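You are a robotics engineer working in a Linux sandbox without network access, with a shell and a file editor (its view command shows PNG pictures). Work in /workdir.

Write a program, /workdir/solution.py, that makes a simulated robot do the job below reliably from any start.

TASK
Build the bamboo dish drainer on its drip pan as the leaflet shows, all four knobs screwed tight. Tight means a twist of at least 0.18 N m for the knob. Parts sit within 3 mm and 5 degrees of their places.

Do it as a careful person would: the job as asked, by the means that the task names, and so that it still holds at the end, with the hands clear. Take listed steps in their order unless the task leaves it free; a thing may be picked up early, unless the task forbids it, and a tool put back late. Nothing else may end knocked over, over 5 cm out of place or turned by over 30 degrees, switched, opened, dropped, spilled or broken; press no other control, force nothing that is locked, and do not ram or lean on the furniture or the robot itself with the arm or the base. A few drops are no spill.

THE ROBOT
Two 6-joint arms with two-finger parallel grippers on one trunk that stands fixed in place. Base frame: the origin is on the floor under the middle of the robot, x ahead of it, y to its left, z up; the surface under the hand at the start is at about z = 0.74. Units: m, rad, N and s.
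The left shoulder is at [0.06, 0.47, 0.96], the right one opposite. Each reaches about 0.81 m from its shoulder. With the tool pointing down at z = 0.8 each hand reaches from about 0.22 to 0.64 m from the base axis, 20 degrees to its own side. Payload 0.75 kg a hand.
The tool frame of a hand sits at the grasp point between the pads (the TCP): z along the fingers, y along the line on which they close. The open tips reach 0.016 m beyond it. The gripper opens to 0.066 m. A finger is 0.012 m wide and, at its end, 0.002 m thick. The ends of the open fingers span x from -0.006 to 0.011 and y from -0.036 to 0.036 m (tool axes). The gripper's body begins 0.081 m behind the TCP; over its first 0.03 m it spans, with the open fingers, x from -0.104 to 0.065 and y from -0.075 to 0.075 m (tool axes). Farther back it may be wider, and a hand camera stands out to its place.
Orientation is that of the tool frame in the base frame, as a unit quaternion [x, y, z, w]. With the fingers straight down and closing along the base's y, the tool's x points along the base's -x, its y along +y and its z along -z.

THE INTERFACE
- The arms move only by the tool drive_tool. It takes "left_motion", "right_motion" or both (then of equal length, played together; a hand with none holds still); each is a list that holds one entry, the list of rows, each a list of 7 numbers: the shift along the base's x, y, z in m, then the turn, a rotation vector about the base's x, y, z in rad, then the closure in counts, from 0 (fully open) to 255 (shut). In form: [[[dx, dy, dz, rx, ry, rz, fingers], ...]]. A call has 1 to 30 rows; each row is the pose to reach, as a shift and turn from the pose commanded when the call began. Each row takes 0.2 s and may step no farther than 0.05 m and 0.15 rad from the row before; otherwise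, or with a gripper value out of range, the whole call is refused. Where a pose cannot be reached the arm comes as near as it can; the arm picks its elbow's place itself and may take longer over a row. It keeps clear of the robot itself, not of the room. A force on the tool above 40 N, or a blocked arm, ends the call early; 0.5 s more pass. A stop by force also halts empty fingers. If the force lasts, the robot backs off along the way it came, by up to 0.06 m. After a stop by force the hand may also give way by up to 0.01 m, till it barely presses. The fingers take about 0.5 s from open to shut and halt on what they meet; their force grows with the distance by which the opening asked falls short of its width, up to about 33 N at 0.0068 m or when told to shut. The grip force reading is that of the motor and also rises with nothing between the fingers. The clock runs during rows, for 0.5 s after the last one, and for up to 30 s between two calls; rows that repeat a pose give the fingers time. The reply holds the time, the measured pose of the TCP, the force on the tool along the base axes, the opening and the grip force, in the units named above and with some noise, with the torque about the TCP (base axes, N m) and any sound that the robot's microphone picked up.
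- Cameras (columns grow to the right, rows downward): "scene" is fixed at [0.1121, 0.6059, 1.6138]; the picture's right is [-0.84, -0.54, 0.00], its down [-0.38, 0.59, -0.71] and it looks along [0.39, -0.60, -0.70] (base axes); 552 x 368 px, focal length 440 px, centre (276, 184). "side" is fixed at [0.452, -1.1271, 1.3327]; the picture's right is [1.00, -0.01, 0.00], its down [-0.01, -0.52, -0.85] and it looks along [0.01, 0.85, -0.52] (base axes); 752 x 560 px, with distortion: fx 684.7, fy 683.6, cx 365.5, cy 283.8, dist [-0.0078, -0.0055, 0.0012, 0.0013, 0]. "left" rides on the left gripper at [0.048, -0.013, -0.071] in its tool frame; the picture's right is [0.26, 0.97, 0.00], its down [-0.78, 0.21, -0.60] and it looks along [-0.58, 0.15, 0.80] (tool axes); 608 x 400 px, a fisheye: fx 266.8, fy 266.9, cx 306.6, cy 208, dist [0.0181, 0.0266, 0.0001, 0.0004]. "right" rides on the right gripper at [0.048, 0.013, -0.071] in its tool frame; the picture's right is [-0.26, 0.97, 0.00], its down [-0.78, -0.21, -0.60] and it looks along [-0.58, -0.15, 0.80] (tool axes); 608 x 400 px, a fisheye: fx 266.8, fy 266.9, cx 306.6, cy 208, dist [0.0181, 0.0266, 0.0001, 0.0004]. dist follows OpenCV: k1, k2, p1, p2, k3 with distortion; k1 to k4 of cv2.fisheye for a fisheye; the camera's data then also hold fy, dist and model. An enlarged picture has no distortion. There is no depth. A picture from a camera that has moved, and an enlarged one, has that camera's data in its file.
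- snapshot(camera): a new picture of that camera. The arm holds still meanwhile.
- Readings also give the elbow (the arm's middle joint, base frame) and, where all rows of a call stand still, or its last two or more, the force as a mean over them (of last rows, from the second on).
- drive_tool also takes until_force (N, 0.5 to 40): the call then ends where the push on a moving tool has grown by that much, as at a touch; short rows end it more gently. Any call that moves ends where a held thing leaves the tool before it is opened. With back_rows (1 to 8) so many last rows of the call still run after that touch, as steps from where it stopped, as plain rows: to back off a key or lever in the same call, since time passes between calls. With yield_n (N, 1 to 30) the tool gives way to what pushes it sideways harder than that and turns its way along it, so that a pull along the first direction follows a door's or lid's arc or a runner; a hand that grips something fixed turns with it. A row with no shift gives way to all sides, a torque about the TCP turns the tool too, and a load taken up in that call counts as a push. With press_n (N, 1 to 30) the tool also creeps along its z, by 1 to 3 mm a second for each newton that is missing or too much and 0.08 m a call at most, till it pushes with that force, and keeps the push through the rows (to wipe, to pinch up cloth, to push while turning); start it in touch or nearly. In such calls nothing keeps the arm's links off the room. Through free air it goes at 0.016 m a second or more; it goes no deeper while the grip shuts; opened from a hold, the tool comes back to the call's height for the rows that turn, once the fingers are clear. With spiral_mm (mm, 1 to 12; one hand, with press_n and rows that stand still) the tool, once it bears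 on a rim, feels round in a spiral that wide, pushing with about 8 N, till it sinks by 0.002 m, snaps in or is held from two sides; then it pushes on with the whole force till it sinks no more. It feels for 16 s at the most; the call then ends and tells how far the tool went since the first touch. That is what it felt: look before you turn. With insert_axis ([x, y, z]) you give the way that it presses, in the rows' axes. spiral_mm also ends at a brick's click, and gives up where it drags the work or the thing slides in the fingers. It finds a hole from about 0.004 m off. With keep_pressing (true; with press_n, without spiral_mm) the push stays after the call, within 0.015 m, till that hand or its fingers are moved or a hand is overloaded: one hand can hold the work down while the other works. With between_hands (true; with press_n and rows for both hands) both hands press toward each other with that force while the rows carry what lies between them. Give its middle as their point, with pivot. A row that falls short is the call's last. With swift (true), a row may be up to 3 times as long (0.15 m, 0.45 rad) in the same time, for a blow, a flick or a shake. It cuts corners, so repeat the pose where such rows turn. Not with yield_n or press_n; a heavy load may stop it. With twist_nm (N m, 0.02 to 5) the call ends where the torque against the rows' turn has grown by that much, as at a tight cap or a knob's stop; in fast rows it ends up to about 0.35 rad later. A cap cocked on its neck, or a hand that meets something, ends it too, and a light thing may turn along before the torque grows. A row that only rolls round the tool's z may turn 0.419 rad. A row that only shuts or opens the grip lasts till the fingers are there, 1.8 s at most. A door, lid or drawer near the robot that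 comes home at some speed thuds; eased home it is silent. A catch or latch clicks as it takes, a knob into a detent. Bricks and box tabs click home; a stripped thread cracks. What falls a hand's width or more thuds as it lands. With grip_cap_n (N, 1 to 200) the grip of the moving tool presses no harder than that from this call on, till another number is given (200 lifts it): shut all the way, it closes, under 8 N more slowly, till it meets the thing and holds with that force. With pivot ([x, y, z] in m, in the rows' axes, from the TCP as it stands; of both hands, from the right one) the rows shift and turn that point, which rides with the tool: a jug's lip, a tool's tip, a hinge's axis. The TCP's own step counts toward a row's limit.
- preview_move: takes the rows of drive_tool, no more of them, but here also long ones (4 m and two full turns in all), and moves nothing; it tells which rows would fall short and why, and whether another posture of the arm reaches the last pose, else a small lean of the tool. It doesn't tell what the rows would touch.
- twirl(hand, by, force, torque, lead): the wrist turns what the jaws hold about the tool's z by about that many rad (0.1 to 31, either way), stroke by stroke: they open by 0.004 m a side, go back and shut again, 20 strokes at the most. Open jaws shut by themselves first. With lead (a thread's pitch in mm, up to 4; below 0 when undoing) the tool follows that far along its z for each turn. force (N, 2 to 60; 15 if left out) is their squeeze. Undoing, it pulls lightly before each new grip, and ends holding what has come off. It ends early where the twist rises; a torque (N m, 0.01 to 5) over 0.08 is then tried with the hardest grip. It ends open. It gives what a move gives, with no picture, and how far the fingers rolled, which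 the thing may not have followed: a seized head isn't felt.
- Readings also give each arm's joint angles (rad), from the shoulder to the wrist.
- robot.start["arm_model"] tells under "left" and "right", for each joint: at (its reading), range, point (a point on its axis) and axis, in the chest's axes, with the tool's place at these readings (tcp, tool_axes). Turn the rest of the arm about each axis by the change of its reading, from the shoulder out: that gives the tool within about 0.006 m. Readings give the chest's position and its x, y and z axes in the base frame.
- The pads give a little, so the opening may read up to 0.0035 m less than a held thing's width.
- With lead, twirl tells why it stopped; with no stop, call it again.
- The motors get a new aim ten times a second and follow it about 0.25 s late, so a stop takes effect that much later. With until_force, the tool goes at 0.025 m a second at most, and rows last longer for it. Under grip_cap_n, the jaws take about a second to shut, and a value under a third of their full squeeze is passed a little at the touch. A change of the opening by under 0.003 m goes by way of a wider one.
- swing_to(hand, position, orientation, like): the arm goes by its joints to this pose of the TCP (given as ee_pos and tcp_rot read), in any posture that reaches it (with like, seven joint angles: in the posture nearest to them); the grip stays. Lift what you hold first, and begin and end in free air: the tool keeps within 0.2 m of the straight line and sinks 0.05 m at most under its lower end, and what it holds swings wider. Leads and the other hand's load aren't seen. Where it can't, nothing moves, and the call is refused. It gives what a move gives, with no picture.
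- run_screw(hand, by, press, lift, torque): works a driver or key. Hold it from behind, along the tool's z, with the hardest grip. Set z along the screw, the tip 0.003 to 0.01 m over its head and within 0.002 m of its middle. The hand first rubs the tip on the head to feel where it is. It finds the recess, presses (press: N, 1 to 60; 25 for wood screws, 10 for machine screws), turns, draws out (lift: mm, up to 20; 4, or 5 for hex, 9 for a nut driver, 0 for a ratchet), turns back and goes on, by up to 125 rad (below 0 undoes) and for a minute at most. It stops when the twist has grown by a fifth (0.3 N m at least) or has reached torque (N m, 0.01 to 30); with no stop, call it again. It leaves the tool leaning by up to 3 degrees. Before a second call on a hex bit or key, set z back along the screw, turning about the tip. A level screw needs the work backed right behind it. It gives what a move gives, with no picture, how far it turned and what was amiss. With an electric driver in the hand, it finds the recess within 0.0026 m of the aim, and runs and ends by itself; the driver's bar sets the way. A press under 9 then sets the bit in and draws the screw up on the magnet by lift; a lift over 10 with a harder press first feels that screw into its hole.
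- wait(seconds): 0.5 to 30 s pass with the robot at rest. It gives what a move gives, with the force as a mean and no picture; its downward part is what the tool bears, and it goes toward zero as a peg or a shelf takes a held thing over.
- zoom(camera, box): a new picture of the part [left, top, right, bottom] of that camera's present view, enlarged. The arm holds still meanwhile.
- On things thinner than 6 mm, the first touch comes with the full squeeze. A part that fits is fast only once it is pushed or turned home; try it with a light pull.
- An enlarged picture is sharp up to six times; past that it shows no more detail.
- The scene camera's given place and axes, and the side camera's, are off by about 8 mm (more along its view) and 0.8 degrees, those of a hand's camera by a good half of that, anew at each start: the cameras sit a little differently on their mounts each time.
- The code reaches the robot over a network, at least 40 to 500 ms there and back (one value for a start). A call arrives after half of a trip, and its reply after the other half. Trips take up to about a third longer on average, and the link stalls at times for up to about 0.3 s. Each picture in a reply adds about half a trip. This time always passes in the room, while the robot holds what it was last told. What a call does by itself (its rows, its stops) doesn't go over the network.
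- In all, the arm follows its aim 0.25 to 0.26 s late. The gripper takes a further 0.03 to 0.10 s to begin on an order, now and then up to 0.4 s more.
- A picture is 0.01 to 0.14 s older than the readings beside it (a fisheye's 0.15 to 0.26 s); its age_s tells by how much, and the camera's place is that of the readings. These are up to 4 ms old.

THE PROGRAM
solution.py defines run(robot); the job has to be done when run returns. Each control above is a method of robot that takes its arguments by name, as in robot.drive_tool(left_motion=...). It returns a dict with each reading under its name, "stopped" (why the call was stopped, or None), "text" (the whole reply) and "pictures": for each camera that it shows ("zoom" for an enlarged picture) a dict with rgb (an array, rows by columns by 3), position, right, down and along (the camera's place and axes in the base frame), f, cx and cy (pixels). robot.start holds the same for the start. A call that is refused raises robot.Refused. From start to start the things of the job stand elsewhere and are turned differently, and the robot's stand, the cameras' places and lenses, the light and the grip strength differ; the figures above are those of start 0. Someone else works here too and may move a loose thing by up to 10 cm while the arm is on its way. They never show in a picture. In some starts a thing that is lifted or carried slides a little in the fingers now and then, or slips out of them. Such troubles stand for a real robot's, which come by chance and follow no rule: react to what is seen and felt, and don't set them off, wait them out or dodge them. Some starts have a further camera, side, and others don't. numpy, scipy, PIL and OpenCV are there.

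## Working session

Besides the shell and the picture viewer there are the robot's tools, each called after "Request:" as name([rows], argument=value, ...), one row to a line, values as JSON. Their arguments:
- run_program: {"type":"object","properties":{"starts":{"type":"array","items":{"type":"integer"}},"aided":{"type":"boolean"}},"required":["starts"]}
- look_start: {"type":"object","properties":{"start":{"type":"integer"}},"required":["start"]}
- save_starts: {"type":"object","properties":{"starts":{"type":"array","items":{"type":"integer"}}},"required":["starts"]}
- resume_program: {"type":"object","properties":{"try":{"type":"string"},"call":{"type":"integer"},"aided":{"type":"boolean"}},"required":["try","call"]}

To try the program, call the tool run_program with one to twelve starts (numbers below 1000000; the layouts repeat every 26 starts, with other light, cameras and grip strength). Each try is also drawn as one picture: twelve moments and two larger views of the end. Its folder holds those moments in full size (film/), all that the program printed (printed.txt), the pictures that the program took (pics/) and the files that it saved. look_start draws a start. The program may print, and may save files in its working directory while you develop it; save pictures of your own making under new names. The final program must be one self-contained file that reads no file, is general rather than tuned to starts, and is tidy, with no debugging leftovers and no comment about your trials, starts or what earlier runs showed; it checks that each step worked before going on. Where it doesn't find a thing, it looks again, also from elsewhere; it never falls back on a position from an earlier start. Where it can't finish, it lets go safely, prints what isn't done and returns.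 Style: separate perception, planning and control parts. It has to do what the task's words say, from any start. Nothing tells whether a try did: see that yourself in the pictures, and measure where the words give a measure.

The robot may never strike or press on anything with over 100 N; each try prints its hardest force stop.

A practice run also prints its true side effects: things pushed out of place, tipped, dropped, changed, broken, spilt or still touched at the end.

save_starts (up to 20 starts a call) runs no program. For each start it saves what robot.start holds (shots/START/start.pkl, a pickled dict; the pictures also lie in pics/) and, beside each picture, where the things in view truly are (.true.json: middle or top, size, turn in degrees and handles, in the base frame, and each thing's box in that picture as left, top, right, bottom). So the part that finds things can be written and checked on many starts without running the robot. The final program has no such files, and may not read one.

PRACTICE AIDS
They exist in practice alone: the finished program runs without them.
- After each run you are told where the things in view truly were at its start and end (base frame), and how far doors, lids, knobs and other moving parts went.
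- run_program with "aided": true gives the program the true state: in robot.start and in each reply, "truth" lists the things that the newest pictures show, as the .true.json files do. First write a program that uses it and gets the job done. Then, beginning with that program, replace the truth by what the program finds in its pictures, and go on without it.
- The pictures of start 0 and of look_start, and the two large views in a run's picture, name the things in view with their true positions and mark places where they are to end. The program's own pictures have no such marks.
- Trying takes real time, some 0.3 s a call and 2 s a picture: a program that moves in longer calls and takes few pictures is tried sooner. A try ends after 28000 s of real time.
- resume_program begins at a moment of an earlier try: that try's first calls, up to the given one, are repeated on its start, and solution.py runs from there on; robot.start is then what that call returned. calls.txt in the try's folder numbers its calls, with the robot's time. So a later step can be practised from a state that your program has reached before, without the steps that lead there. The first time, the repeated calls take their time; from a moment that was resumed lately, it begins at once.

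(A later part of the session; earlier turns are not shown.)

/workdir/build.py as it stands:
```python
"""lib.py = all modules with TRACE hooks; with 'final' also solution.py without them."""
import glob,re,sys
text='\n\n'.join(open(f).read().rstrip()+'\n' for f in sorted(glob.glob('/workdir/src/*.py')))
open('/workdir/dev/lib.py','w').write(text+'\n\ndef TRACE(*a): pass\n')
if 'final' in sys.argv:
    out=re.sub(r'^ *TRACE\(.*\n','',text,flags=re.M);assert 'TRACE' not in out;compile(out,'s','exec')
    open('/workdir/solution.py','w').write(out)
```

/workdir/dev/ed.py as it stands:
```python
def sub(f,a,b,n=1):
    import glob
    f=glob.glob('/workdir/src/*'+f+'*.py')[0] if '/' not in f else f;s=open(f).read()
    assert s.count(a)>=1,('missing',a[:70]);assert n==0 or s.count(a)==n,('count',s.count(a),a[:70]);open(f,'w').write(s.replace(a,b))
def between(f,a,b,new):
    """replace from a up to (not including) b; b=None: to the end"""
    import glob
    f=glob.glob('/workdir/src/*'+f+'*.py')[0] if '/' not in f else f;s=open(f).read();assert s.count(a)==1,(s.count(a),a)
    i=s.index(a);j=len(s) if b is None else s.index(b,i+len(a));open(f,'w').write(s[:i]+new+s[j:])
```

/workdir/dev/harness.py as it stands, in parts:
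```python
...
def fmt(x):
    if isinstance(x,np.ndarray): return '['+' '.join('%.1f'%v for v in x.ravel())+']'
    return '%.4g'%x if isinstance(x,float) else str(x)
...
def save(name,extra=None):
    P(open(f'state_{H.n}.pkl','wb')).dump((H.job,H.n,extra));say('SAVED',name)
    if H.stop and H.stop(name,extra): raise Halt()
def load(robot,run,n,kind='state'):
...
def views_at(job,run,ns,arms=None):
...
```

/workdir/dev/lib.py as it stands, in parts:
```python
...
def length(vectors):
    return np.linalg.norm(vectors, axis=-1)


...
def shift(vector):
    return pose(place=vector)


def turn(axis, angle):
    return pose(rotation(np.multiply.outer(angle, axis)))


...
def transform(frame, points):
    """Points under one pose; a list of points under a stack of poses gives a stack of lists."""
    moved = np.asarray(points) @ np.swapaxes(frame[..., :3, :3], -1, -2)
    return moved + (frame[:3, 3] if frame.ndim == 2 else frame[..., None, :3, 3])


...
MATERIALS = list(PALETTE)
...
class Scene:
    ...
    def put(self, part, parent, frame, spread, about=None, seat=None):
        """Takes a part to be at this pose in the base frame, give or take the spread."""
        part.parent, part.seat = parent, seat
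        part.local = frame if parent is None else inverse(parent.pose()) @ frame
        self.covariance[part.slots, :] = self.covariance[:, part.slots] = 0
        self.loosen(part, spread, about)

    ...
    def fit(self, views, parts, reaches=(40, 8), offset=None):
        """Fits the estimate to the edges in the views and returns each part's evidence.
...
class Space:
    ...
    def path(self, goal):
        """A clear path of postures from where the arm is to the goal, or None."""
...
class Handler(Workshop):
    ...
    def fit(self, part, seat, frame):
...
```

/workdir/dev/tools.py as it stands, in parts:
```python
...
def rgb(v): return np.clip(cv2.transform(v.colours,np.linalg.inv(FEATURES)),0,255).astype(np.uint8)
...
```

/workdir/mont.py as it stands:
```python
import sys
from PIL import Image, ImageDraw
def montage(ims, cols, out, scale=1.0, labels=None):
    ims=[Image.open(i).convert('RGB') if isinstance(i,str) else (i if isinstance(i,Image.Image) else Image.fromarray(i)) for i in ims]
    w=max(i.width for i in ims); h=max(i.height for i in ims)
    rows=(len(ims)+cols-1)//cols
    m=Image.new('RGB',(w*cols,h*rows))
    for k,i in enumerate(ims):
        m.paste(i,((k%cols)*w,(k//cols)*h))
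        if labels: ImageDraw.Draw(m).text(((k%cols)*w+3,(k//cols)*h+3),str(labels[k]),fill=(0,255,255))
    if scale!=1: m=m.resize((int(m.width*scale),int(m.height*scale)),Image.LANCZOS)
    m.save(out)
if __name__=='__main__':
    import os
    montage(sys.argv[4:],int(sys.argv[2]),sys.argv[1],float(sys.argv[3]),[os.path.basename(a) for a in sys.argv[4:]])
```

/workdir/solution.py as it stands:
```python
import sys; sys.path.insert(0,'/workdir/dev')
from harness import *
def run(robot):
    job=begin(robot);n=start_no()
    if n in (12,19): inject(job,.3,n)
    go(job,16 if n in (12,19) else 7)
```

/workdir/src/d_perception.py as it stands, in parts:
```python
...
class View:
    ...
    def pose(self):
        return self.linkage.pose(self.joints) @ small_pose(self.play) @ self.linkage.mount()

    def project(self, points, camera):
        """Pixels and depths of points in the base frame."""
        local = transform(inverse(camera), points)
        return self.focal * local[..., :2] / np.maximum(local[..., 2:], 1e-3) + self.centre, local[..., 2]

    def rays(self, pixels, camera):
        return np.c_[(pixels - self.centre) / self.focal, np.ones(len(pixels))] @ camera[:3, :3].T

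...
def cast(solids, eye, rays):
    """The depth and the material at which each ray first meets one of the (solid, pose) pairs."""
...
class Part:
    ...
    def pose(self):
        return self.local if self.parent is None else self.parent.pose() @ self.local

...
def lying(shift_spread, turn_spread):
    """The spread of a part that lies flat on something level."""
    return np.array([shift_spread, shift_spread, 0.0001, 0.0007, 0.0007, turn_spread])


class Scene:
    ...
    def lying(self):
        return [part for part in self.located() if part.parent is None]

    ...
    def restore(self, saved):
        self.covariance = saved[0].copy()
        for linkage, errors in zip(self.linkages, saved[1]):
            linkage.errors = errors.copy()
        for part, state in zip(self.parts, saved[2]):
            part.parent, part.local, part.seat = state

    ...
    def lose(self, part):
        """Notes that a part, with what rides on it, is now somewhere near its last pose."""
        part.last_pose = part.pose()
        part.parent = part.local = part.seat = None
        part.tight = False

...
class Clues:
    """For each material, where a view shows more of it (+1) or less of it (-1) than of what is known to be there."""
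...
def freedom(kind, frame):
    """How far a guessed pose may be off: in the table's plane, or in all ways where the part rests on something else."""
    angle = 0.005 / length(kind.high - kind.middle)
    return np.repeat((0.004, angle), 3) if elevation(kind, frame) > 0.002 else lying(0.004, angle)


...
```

View /workdir/pics/m1.png

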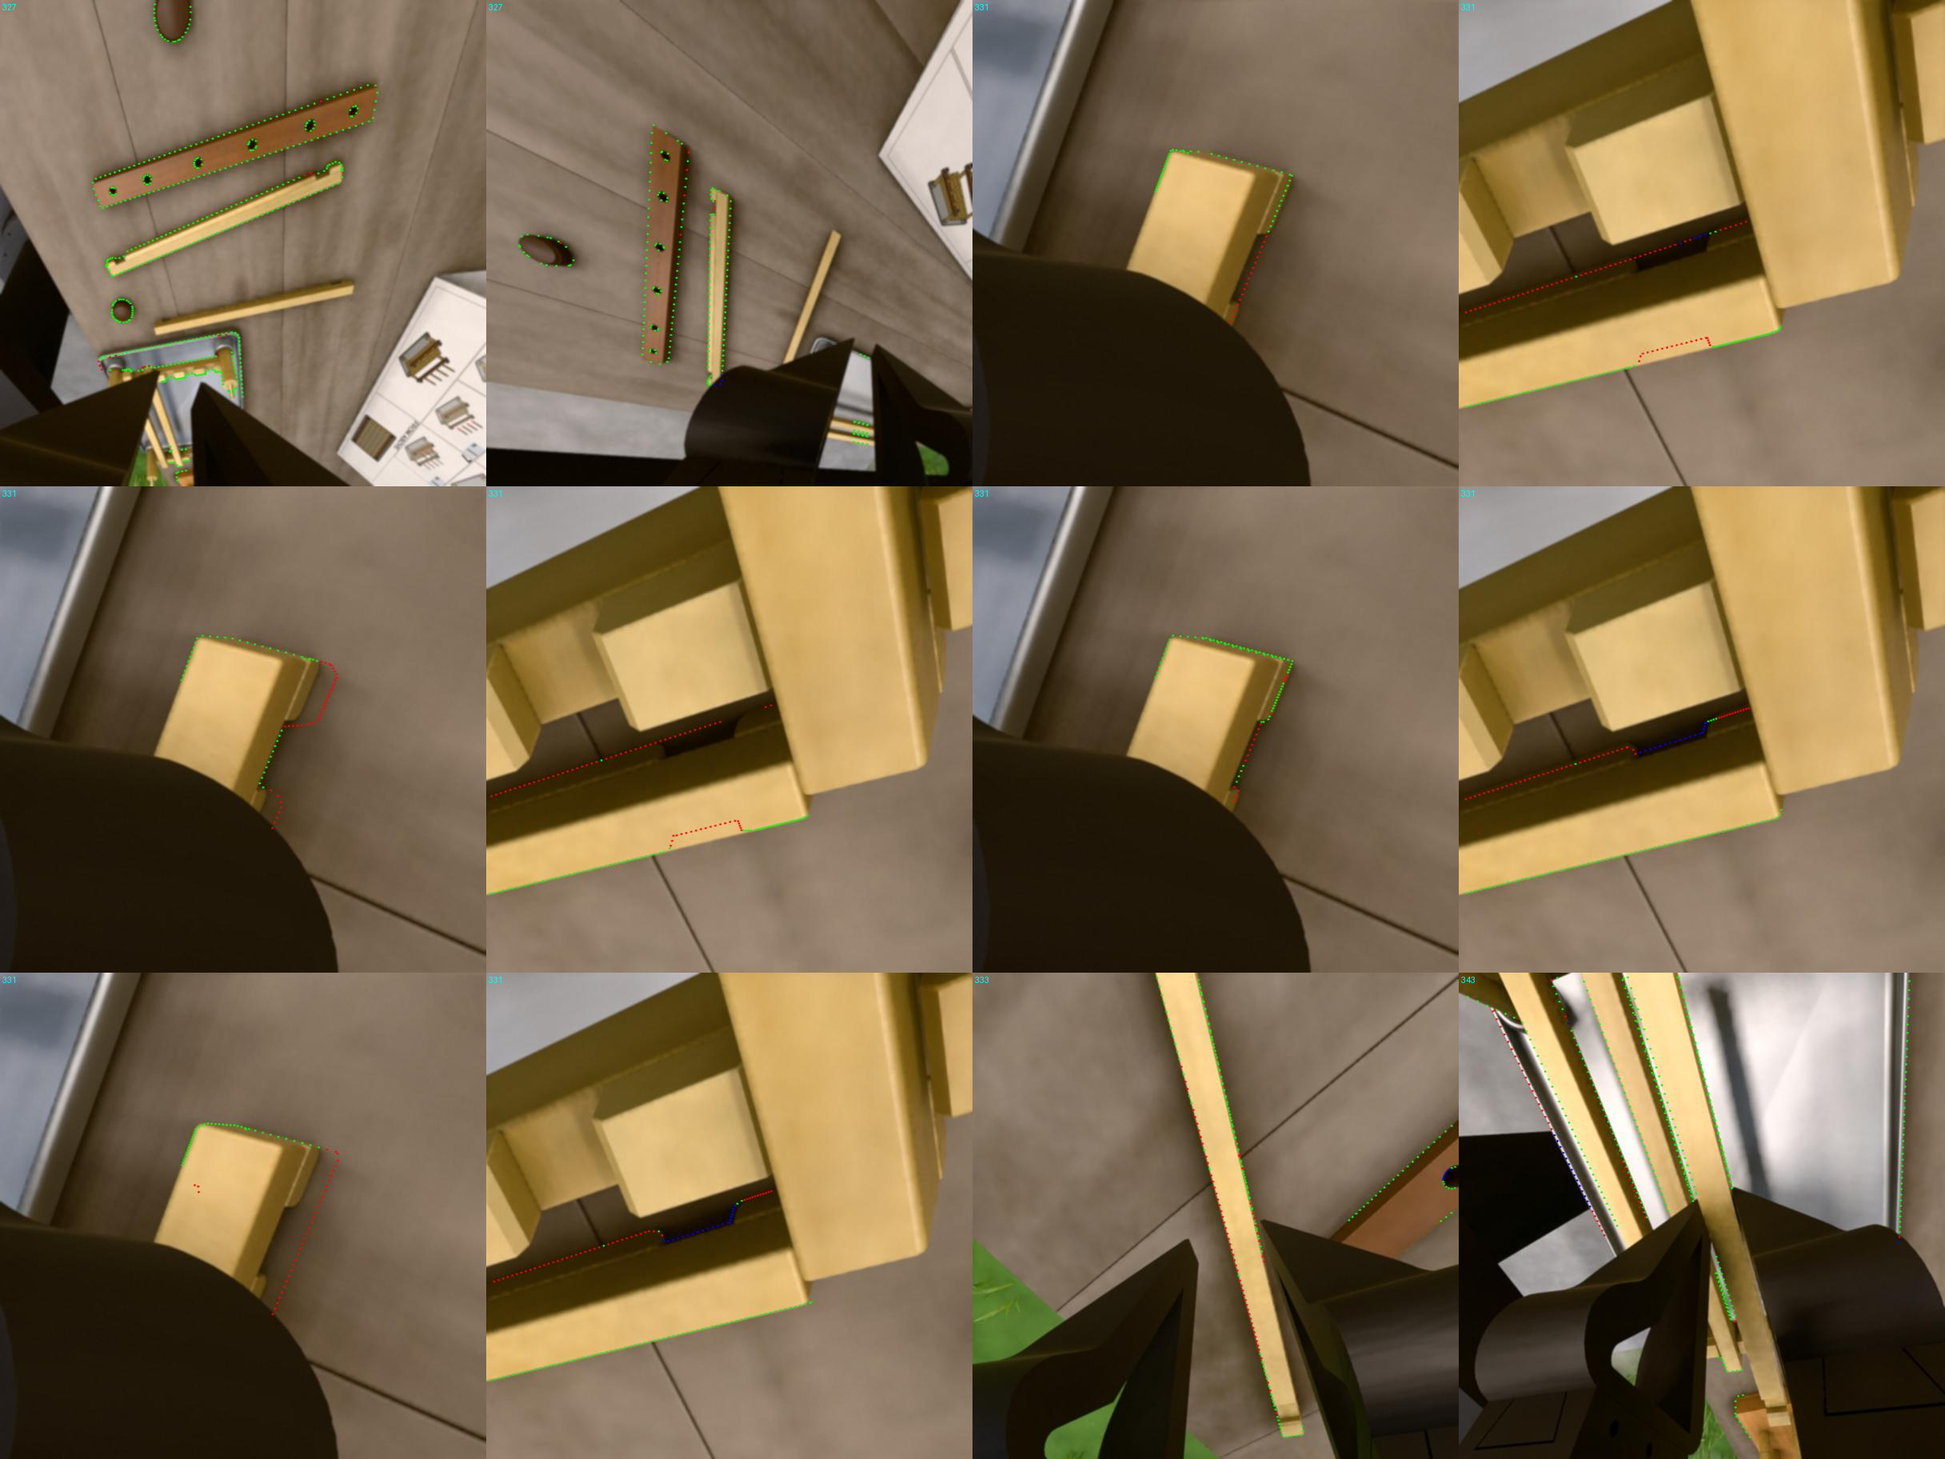

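```bash
cd /workdir && sed -n 690,925p src/d_perception.py
```

```text
        spins = (0, np.pi) if kind in (FRAME, BLOCK) else (np.pi * (frame[:3, 1] @ FAR_SIDE < 0),)
        trials = [try_pose(scene, part, frame @ turn(Z, spin) @ rest, witnesses) for spin in spins]
        score, frame = max(trials, key=lambda trial: trial[0])
        TRACE("lead", kind.name, _, middle, [trial[0] for trial in trials])
        if score > 0.6:
            scene.put(part, None, frame, lying(0.02, 0.1))
            found.append(part)
    return found and found + find_parts(scene, views, missing, least)


def map_alone(scene, views):
    """Learns one arm's errors from its own views; returns the kinds and places of what it saw.

    The views are taken in one by one, and again in another order if they end up at odds.
    """
    blank, trials = scene.save(), []
    for first in np.roll(range(len(views)), -1):
        scene.restore(blank)
        for view in views[first:] + views[:first]:
            for part, evidence in scene.observe([view], reaches=(24, 10, 5)).items():
                if evidence.refutes and part.parent is None:
                    scene.lose(part)
            if find_parts(scene, [view], scene.parts):
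                scene.observe([view], reaches=(10, 5))
        shares = [item.share for item in scene.fit(views, scene.lying(), (6,)).values()]
        trials.append((sum(shares) - len(shares) / 2, scene.save()))
        TRACE("alone", shares)
        if len(shares) > 7 and np.mean(shares) > 0.8:
            break
    scene.restore(max(trials, key=lambda trial: trial[0])[1])
    seen = [(part.kind, complex(*part.middle()[:2])) for part in scene.lying()]
    for part in scene.lying():
        scene.lose(part)
    return seen


def calibrate(scene, views):
    """Learns the arms' errors and finds the parts, from views of both hands; tells whether that worked.

    Each hand first makes a map of its own, since the two disagree by centimetres until their
    errors are known. The maps are laid over each other, then all views are fitted together.
    """
    first, second = (map_alone(scene, [view for view in views if view.linkage is linkage])
                     for linkage in scene.linkages)
    pairs = np.array([(a, b) for kind, a in first for other, b in second if kind is other and abs(a - b) < 0.09])
    if len(pairs) < 3:
        return False
    gaps = pairs[:, 0] - pairs[:, 1]
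    agree = abs(gaps - gaps[:, None]) < 0.012
    pairs = pairs[agree[agree.sum(1).argmax()]]
    means = pairs.mean(0)
    yaw = np.angle(((pairs[:, 0] - means[0]) * np.conj(pairs[:, 1] - means[1])).sum() + 1e-3)
    linkage = scene.linkages[1]
    shoulder = complex(*linkage.base()[:2, 3])
    move = means[0] + (shoulder - means[1]) * np.exp(1j * yaw) - shoulder
    linkage.errors[[0, 6, 7]] += yaw, move.real, move.imag
    find_parts(scene, views, scene.parts)
    scene.start_afresh()
    offset = np.zeros(len(scene.covariance))
    for linkage in scene.linkages:
        offset[linkage.slots] = linkage.errors
    evidence = scene.observe(views, reaches=(14, 8, 4), offset=offset)
    late = find_parts(scene, views, scene.parts)
    if late:
        evidence.update(scene.observe(views, late, reaches=(8, 4)))
    TRACE("calibrated", evidence)
    return len(evidence) > 10 and np.mean([item.share for item in evidence.values()]) > 0.7


def map_surroundings(scene, views):
    """Finds the table's edges, and marks the leaflet behind the pan and the robot's own stand as things to avoid."""
    layer = Chart(views, height=0).layer(("table",), 0)
    rows, columns = Chart.cells(np.vstack([transform(part.pose(), part.kind.corners) for part in scene.located()]))
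    row, _ = Chart.cells(scene.pan.middle())

    def run_of_table(profile, least):
        return np.argmax(np.r_[profile, 0] < least)

    near = rows.min() - run_of_table(layer[rows.min()::-1, columns.min():columns.max()].mean(1), 0.5)
    across = layer[near + 5:row + 30].mean(0)
    right = columns.min() - run_of_table(across[columns.min()::-1], 0.6)
    left = columns.max() + run_of_table(across[columns.max():], 0.75)
    far = transform(scene.pan.pose(), PAN.corners)[:, 0].max() + 0.01
    scene.table = Chart.LOW + np.array([(near, right), (row, left)]) * Chart.CELL
    scene.table[1, 0] = far
    leaflet = Solid(box((0, 300), (-300, 300), (0,)) + box((200, 300), (-300, 300), (330,)), "robot")
    stand = Solid(box((-100, 170), (-620, 620), (0, 100)), "robot")
    scene.fixtures = [(leaflet, shift([far, scene.pan.middle()[1], TABLE])), (stand, shift(TABLE * Z))]


# ======================================================================================
# Perception: finding what was moved or dropped
# ======================================================================================

class Relief:
    """The height of the table and of what stands on it, with a narrow and with a wide margin."""

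    def __init__(self, solids):
        heights = np.full(Chart.SHAPE, TABLE, np.float32)
        for solid, frame in solids:
            rows, columns = Chart.cells_under(transform(frame, solid.corners))
            normals = solid.planes[:, :3] @ frame[:3, :3].T
            roofs = np.c_[normals, solid.planes[:, 3] - normals @ frame[:3, 3]][normals[:, 2] > 0.2]
            places = Chart.LOW + np.c_[rows, columns] * Chart.CELL
            tops = (-(places @ roofs[:, :2].T + roofs[:, 3]) / roofs[:, 2]).min(1)
            heights[rows, columns] = np.maximum(heights[rows, columns], tops)
        self.layers = np.stack([cv2.dilate(heights, np.ones((3, 3))), cv2.dilate(heights, np.ones((11, 11))) + 0.006])

    def clearance(self, points, wide):
        """How high the lowest of the points is above the relief; wide tells which margin holds for each."""
        return (points[..., 2] - self.layers[(wide, *Chart.cells(points))]).min(-1)


class Clues:
    """For each material, where a view shows more of it (+1) or less of it (-1) than of what is known to be there."""

    STEP = 4

    def __init__(self, view, scene):
        self.view, self.camera = view, view.pose()
        eye, shape = self.camera[:3, 3], tuple(view.size[::-1] // self.STEP)
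        rays = view.rays((np.indices(shape)[::-1].reshape(2, -1).T + 0.5) * self.STEP - 0.5, self.camera)
        depths, expected = cast(scene.solids() + scene.fixtures + view.robot_solids(), eye, rays)
        fits = likeness(cv2.resize(view.colours, shape[::-1], interpolation=cv2.INTER_AREA).reshape(-1, 3))
        known = np.maximum(fits[np.arange(len(fits)), expected], fits[:, 0])[:, None]
        ground = eye + rays * (TABLE - eye[2]) / np.minimum(rays[:, 2:], -1e-6)
        on_top = ((ground[:, :2] > scene.table[0]) & (ground[:, :2] < scene.table[1] + (0.2, 0))).all(1)
        telling = (on_top | np.isfinite(depths)) & (expected != ROBOT) & (fits.argmax(1) != ROBOT)
        gains = (fits - known) / (fits.max(1, keepdims=True) + 1e-3) * telling[:, None]
        self.gains = np.pad(gains.reshape(shape + (-1,)).astype(np.float32), ((0, 1), (0, 1), (0, 0)))
        self.depths = np.pad(depths.reshape(shape), (0, 1))

    def support(self, points, materials, blur):
        """The mean gain at points of these materials, for each of a stack of point lists."""
        pixels, depths = self.view.project(points, self.camera)
        cells = np.where(self.view.contains(pixels)[..., None], (pixels + 0.5) // self.STEP, -1).astype(int)
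        rows, columns = cells[..., 1], cells[..., 0]
        gains = cv2.GaussianBlur(self.gains, (0, 0), blur)[rows, columns, materials]
        return (gains * (depths < self.depths[rows, columns] + 0.008)).mean(-1)


def draped(relief, kind, rest, places):
    """The poses of a part that has come down at these level places, sloping so that its middle lies lowest."""
    points = transform(rest, kind.samples)
    lifts = relief.layers[(0, *Chart.cells(transform(places, points)))] - np.float32(TABLE)
    raised = np.flatnonzero(lifts.max(1) > 0.002)
    steps = [0.7 * np.linspace(-1, 1, count) * abs(np.linspace(-1, 1, count)) if extent > 0.05 else [0]
             for extent, count in zip(np.ptp(points, axis=0), (17, 9 if kind is FRAME else 17))]
    slopes = np.array(list(itertools.product(*steps)))
    heights = np.array([(lifts[raised] - np.float32(points[:, :2] @ slope)).max(1) for slope in slopes])
    along, across = np.arctan(slopes[heights.argmin(0)]).T
    frames = places @ rest
    frames[raised] = places[raised] @ pose(rotation(np.c_[across, -along, 0 * along]), np.outer(heights.min(0), Z)) @ rest
    return frames


def elevation(kind, frame):
    """How much higher a part's middle is than if it lay on the table with the same side up."""
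    rest = max(kind.rests, key=lambda each: abs(each[2, :3] @ frame[2, :3]))
    return transform(frame, kind.middle)[2] - transform(rest, kind.middle)[2] - TABLE


def freedom(kind, frame):
    """How far a guessed pose may be off: in the table's plane, or in all ways where the part rests on something else."""
    angle = 0.005 / length(kind.high - kind.middle)
    return np.repeat((0.004, angle), 3) if elevation(kind, frame) > 0.002 else lying(0.004, angle)


def leads(scene, part, rest, clues, place):
    """The (support, pose, freedom) of the poses near a place that the clues speak for most."""
    kind, riders = part.kind, scene.group(part)[1:]
    pieces = [(kind, kind.samples)] + [(each.kind, transform(each.local, each.kind.samples[:12])) for each in riders]
    points = np.vstack([some for _, some in pieces])
    materials = np.concatenate([[MATERIALS.index(each.material)] * len(some) for each, some in pieces])

    def support(frames, blur, stride=1):
        return np.mean([clue.support(transform(frames, points[::stride]), materials[::stride], blur) for clue in clues], 0)

    is_bearer = kind in (PAN, BLOCK)
    yaw, span = (heading(part.last_pose), 2.4) if kind is PAN else (0, 2 * np.pi)
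    places = flat_pose(*((scattered(30000) - 0.5) * (0.36, 0.36, span) + (*place, yaw)).T)
    frames = places @ rest if is_bearer else draped(Relief(scene.solids()), kind, rest, places)
    scores, chance, result = support(frames, 1.5, 2), np.random.default_rng(0), []
    while len(result) < 5 and scores.max() > 0.02:
        frame = frames[scores.argmax()]
        scores[abs(transform(frames, kind.bounds[::7]) - transform(frame, kind.bounds[::7])).max((1, 2)) < 0.03] = 0
        spread = freedom(kind, frame)
        for size, blur in ((3, 1.5), (2, 1.2), (1, 0.8), (0.5, 0.6)):
            steps, about = chance.normal(0, size, (300, 6)) * spread, shift(transform(frame, kind.middle))
            steps[0] = 0
            trials = about @ pose(rotation(steps[:, 3:]), steps[:, :3]) @ inverse(about) @ frame
            gains = support(trials, blur)
            frame = trials[gains.argmax()]
        result.append((gains.max(), frame, spread))
    return result


def hunt(scene, views, place):
    """Looks near a place for one of the lost parts, in any pose that it can have come to rest in; returns it or None."""
    missing = list({part.kind: part for part in scene.missing()}.values())
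    clues, best = [Clues(view, scene) for view in views], (0, None)
    for part in [part for part in missing if part.kind in (PAN, BLOCK)] or missing:
        for rest in part.kind.rests:
            for gain, frame, spread in sorted(leads(scene, part, rest, clues, place), key=lambda lead: -lead[0])[:3]:
                saved = scene.save()
                scene.put(part, None, frame, spread)
                evidence = pooled(scene.fit(views, scene.group(part), (14, 6, 4)).values())
                TRACE("hunt", part, gain, evidence)
                is_plain = evidence.points >= 18 + 150 * length(part.kind.high - part.kind.low) and gain > 0.12
                if is_plain and evidence.share > 0.58 and evidence.share + gain > best[0]:
                    best = evidence.share + gain, part, part.pose(), spread
                scene.restore(saved)
    if best[1]:
        scene.put(best[1], None, *best[2:])
    return best[1]


def find_upper_side(scene, part, views):
    """A part may look alike from afar whichever side is up. Settles that from close views."""
    kind, frame, saved, trials = part.kind, part.pose(), scene.save(), []
    for roll in np.arange(4) * np.pi / 2:
        rolled = frame @ shift(kind.middle) @ turn(X, roll) @ shift(-kind.middle)
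        drop = transform(rolled, kind.corners)[:, 2].min() - transform(frame, kind.corners)[:, 2].min()
        scene.put(part, None, shift(-drop * Z) @ rolled, freedom(kind, frame) / 2)
        evidence = scene.fit(views, [part], (40, 12, 6))[part]
        TRACE("side", part, evidence)
        trials.append((evidence.share + 0.015 * part.pose()[2, 2], part.pose()))
        scene.restore(saved)
    share, best = max(trials, key=lambda trial: trial[0])
    if share > 0.5:
        scene.put(part, None, best, freedom(kind, frame) / 2)
```

```bash
cd /workdir && grep -E "OP|INJ|SETB|side" runs/029_start19/log.txt | cut -c1-110 | head -48; sed -n 668,692p src/d_perception.py
```

```text
[34] OP pick knob (0.28,-0.15,-179) R0/0 t 57 real 110 cpu 25
[44] OP leg knob (0.28,-0.14,-178) ('(0.50,-0.39,-13)', 225, None) t 95 real 134 cpu 26
[51] OP pick three-peg rail (0.35,-0.09,-84) R0/0 t 106 real 152 cpu 29
[58] OP leg three-peg rail (0.35,-0.09,-84) ('(0.45,-0.49,-79)', 1, None) t 119 real 161 cpu 29
[65] OP pick slat (0.50,0.08,176) L2/12 t 127 real 176 cpu 32
[75] OP leg slat (0.50,0.08,176) ('(0.49,0.37,6)', 14, None) t 143 real 189 cpu 33
[76] INJECTED drop slat [502.2 75.0 802.2]
[77] SETBACK dropped
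[88]     side slat [-0.0 -0.0 -1.0] 422/80
[88]     side slat [-0.0 -1.0 0.0] 450/37
[88]     side slat [-0.0 0.0 1.0] 476/76
[88]     side slat [-0.0 1.0 -0.0] 443/37
[88] OP pick knob (0.31,0.08,-160) R1/18 t 166 real 210 cpu 38
[96] OP leg knob (0.31,0.08,-160) ('(0.54,-0.39,77)', 257, None) t 184 real 221 cpu 38
[103] SETBACK a knob is not where it was
[112]     side knob [-0.0 0.0 1.0] 364/80
[112]     side knob [-0.0 1.0 -0.0] 362/19
[112]     side knob [-0.0 -0.0 -1.0] 366/73
[112]     side knob [-0.0 -1.0 0.0] 361/20
[112] OP pick slat (0.50,0.07,176) L32/168 t 208 real 251 cpu 43
[120] OP leg slat (0.50,0.08,176) ('(0.38,0.01,0)', False, 'R2/12') t 225 real 260 cpu 43
[125] SETBACK the slat can't be made out in the hand
[126] OP leg slat (0.38,0.00,1) ('(0.38,0.01,0)', False, 'R2/24') t 243 real 279 cpu 46
[137] OP leg slat (0.38,0.01,-1) ('(0.43,-0.63,-23)', 1, None) t 260 real 295 cpu 47
[148] OP slide drip pan (0.51,-0.11,-94) ('R52/12', '(0.37,-0.03,-91)') t 275 real 312 cpu 47
[164] OP pick end frame (0.61,-0.46,-21) R85/45 t 300 real 337 cpu 51
[170] OP leg end frame (0.61,-0.46,-21) ('(0.36,-0.15,177)', 1, None) t 313 real 346 cpu 51
[191] OP pick end frame (0.55,-0.28,1) R12/90 t 339 real 377 cpu 53
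[197] OP leg end frame (0.55,-0.28,2) ('(0.38,-0.06,0)', False, 'L85/45') t 349 real 384 cpu 53
[209] OP leg end frame (0.38,-0.05,130) ('(0.37,0.08,177)', 0, None) t 372 real 404 cpu 53
[238] OP pick slat (0.46,0.28,-179) L0/0 t 410 real 449 cpu 56
[244] OP leg slat (0.46,0.28,-179) ('(0.31,-0.03,-92)', 0, None) t 420 real 457 cpu 57
[246] SETBACK the left arm was stopped: stopped in row 8 (left hand): the held thing left the tool; the comman
[256]     side slat [0.0 1.0 0.0] 277/77
[256]     side slat [0.0 0.0 -1.0] 281/52
[256]     side slat [0.0 -1.0 -0.0] 254/55
[256]     side slat [0.0 -0.0 1.0] 288/53
[256] OP pick slat (0.49,0.22,179) L0/0 t 446 real 482 cpu 60
[266] OP leg slat (0.49,0.22,179) ('(0.31,-0.03,87)', 0, None) t 460 real 493 cpu 62
[285] OP pick slat (0.58,0.18,179) L2/12 t 484 real 521 cpu 63
[291] OP leg slat (0.57,0.18,179) ('(0.34,-0.03,87)', 0, None) t 496 real 531 cpu 64
[311] OP pick slat (0.49,0.13,177) L27/12 t 523 real 564 cpu 66
[319] OP leg slat (0.49,0.13,177) ('(0.37,-0.03,88)', 0, None) t 539 real 576 cpu 66
[320] SETBACK the left arm was stopped: stopped in row 1 (left hand): the held thing left the tool; the comman
[331]     side slat [-0.0 -0.0 -1.0] 207/64
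[331]     side slat [-0.0 -1.0 0.0] 217/51
[331]     side slat [-0.0 0.0 1.0] 211/74
[331]     side slat [-0.0 1.0 -0.0] 196/60


def find_parts(scene, views, parts, least=0.55):
    """Looks in the views for those of the parts whose place is unknown, and returns the ones found."""
    missing = [part for part in parts if part.local is None]
    if not missing:
        return []
    chart = Chart(views, scene.solids())
    leads = []
    for kind in dict.fromkeys(part.kind for part in missing):
        count = sum(part.kind is kind for part in missing) + 2
        materials = {"block": ("block", "bamboo"), "rail": ("rail", "knob", "block"), "knob": ("rail", "knob")}.get(
            kind.material, (kind.material,))
        rest = kind.rests[0]
        leads += [(score, kind, rest, frame) for score, frame in chart.candidates(kind, rest, materials, count, least)]
    found = []
    for _, kind, rest, frame in sorted(leads, key=lambda lead: (lead[1] is KNOB, -lead[0])):
        part = next((part for part in missing if part.kind is kind and part.local is None), None)
        middle = transform(frame @ rest, kind.middle)
        if part is None or cast(scene.solids(), middle + Z, -Z[None])[0][0] < 1:
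            continue
        witnesses = best_views(views, middle, 2)
        spins = (0, np.pi) if kind in (FRAME, BLOCK) else (np.pi * (frame[:3, 1] @ FAR_SIDE < 0),)
        trials = [try_pose(scene, part, frame @ turn(Z, spin) @ rest, witnesses) for spin in spins]
        score, frame = max(trials, key=lambda trial: trial[0])
```

```bash
cd /workdir && cat > /tmp/e.py <<'E'
import sys; sys.path.insert(0,'/workdir/dev')
from ed import *
sub('d_','''        rays = view.rays((np.indices(shape)[::-1].reshape(2, -1).T + 0.5) * self.STEP - 0.5, self.camera)
''','''        self.rays = rays = view.rays((np.indices(shape)[::-1].reshape(2, -1).T + 0.5) * self.STEP - 0.5, self.camera)
''')
sub('d_','''        return (gains * (depths < self.depths[rows, columns] + 0.008)).mean(-1)
''','''        return (gains * (depths < self.depths[rows, columns] + 0.008)).mean(-1)

    def cover(self, kind, frame):
        """The sum of the gains over all that would be seen of a part in this pose."""
        depths, _ = cast([(solid, frame) for solid in kind.solids], self.camera[:3, 3], self.rays)
        return self.gains[:-1, :-1, MATERIALS.index(kind.material)].ravel() @ (depths < self.depths[:-1, :-1].ravel())
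''')
E
python3 /tmp/e.py; python3 build.py; cat > dev/r3.py <<'E'
import sys; sys.path.insert(0,'/workdir/dev')
from harness import *
import glob,re
lib.TRACE=lambda *a:0
ims=[]
for d in sorted(glob.glob('/workdir/runs/02[4-9]*')):
    run=os.path.basename(d)
    if not os.path.exists(d+'/log.txt'): continue
    for n,name in dict.fromkeys(re.findall(r'\[(\d+)\]     side (slat|knob)',open(d+'/log.txt').read())):
        n=int(n)
        try: job,f=load(None,run,n)
        except Exception as e: print(run,n,'no state');continue
        s=job.scene
        zs=[int(l.split()[0]) for l in open(d+'/calls.txt') if 'zoom' in l]
        best=None
        for arm in job.hands.arms:
            V=views_at(job,run,zs[zs.index(n)-1:zs.index(n)+1],[arm,arm])
            if abs(V[1].joints-arm.linkage.joints).max()<.02: break
        mid=lambda v,p:length(v.project(transform(p.pose(),p.kind.cloud),v.pose())[0]-v.size/2).min()
        part=min((p for p in s.lying() if p.kind.name==name),key=lambda p:sum(mid(v,p) for v in V))
        kind,frame,saved=part.kind,part.pose(),s.save()
        s.lose(part);clues=[Clues(v,s) for v in V];s.restore(saved)
        flip=shift(kind.middle)@turn(X,np.pi)@shift(-kind.middle);o=''
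        for F in (frame,frame@flip):
            s.put(part,None,F,freedom(kind,F)/2);e=s.fit(V,[part],(40,12,6))[part];G=part.pose();s.restore(saved)
            o+=' | %s share %.0f cover %.0f vs flipped %s'%(fmt(G[2,:3]),e.share*100,sum(c.cover(kind,G) for c in clues),[round(float(c.cover(kind,G)-c.cover(kind,G@flip))) for c in clues])
        print(len(ims)//2,run,n,name,o);ims+=[cv2.resize(rgb(v),(240,240)) for v in V]
        cv2.putText(ims[-2],str(len(ims)//2-1),(5,25),0,.8,(0,255,255),2)
montage(ims,8,'/workdir/pics/m1.png')
E
cd dev; python3 r3.py
```

```text
0 029_start12 214 slat  | [-0.4 0.2 -0.9] share 68 cover 8704 vs flipped [36, 208] | [-0.3 -0.2 0.9] share 58 cover 8796 vs flipped [-4, -62]
1 029_start12 228 slat  | [-0.2 1.0 0.2] share 55 cover 4506 vs flipped [339, -7] | [-0.2 -1.0 -0.2] share 45 cover 4248 vs flipped [-181, 90]
2 029_start12 244 slat  | [0.2 -1.0 0.2] share 75 cover 6033 vs flipped [335, 9] | [0.2 1.0 -0.2] share 70 cover 5721 vs flipped [-323, -6]
3 029_start12 318 slat  | [0.1 0.1 1.0] share 97 cover 6280 vs flipped [-23, 109] | [0.1 -0.1 -1.0] share 91 cover 6203 vs flipped [59, 48]
4 029_start12 364 slat  | [0.0 0.0 1.0] share 99 cover 8194 vs flipped [71, 151] | [0.0 -0.0 -1.0] share 85 cover 7985 vs flipped [-87, -120]
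5 029_start12 383 slat  | [0.0 -0.0 1.0] share 97 cover 6350 vs flipped [3, -62] | [0.0 0.0 -1.0] share 82 cover 6406 vs flipped [7, 59]
6 029_start12 825 knob  | [0.0 -0.0 -1.0] share 92 cover 2550 vs flipped [108, 97] | [0.0 0.0 1.0] share 52 cover 2387 vs flipped [37, -158]
7 029_start19 88 slat  | [-0.0 -0.0 -1.0] share 81 cover 7077 vs flipped [-51, -83] | [-0.0 0.0 1.0] share 76 cover 7262 vs flipped [86, 65]
8 029_start19 112 knob  | [-0.0 0.0 1.0] share 79 cover 2100 vs flipped [38, 220] | [-0.0 -0.0 -1.0] share 74 cover 1844 vs flipped [-33, -212]
9 029_start19 256 slat  | [0.0 1.0 0.0] share 76 cover 5529 vs flipped [228, 160] | [0.0 -1.0 -0.0] share 57 cover 5147 vs flipped [-201, -154]
10 029_start19 331 slat  | [-0.0 0.0 1.0] share 76 cover 4128 vs flipped [14, 80] | [-0.0 -0.0 -1.0] share 63 cover 4029 vs flipped [-12, -83]
11 029_start19 492 slat  | [0.0 -0.0 -1.0] share 87 cover 8858 vs flipped [83, 49] | [-0.0 0.0 1.0] share 69 cover 8712 vs flipped [-56, -53]
```

View /workdir/pics/m1.png

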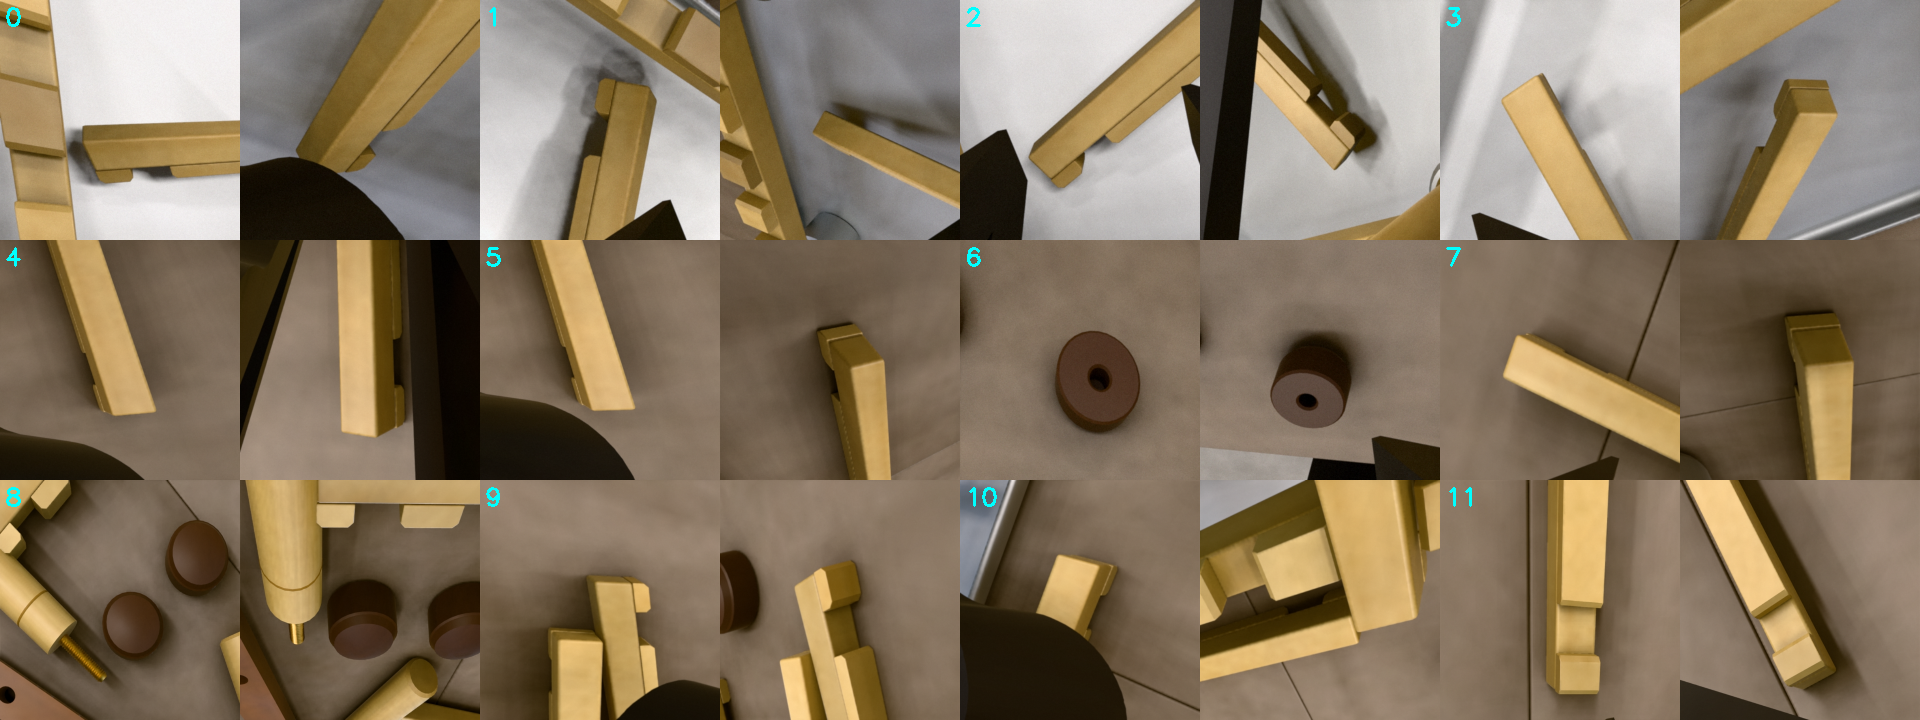

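```bash
cd /workdir && python3 mont.py pics/m1.png 4 0.7 runs/029_start19/ov_048[0-9].jpg runs/029_start19/ov_057[02].jpg runs/029_start19/ov_0103.jpg runs/029_start8/ov_0234.jpg; python3 - <<'E'
import re,glob
# evidence of the picked part at each pick
for d in sorted(glob.glob('/workdir/runs/029*')):
    L=open(d+'/log.txt').read().split('\n');o=''
    for i,l in enumerate(L):
        if 'OP pick' in l:
            k=l.split(' (')[0].split()[-1][:2]
            m=next((x for x in L[i:i+12] if '  look' in x),'')
            e=[tuple(map(int,x)) for x in re.findall(k+r':(\d+)/(\d+)',m)]
            if e: o+=' %s%d/%d'%(k,*max(e))
    print(d[-10:],o)
E
```

```text
29_start12  ra195/99 fr165/82 fr203/82 fr297/94 fr189/86 fr144/87 sl260/78 sl92/83 sl155/91 sl137/71 sl180/100 sl202/82 sl241/96 sl137/98 sl179/95 sl263/97 sl208/99 sl189/89 sl191/99 sl183/79 ra183/95 ra186/97 ra250/97 ra140/96 kn339/74 kn394/96 kn331/82 kn419/92 kn344/78 kn380/100 kn388/81 kn362/93 sl194/99
29_start19  kn388/64 ra268/95 sl180/39 kn355/71 sl328/74 fr186/83 fr319/75 sl231/54 sl181/31 sl169/48 sl161/63 sl178/71 sl200/72 sl175/71 sl140/40 sl254/41 sl209/99 ra196/99 ra197/98 ra219/74
029_start3  kn397/96 ra249/99 sl206/99 kn304/81 sl184/100 sl163/100 fr152/89 fr163/89 fr408/96 fr192/91 sl159/100 sl177/94 sl203/95 sl268/97 sl97/100 ra248/70 ra289/97 kn361/92 kn348/96 kn393/72 kn359/95 pe155/77 pe140/88 pe138/85 pe156/100 pe143/72 pe143/90 pe146/77
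029_start8  ra205/100 fr184/88 fr305/95 sl264/99 sl220/93 sl125/100 sl220/97 sl186/100 sl271/89 ra187/71 ra226/94 ra184/74 ra188/74 ra186/68 ra259/83
```

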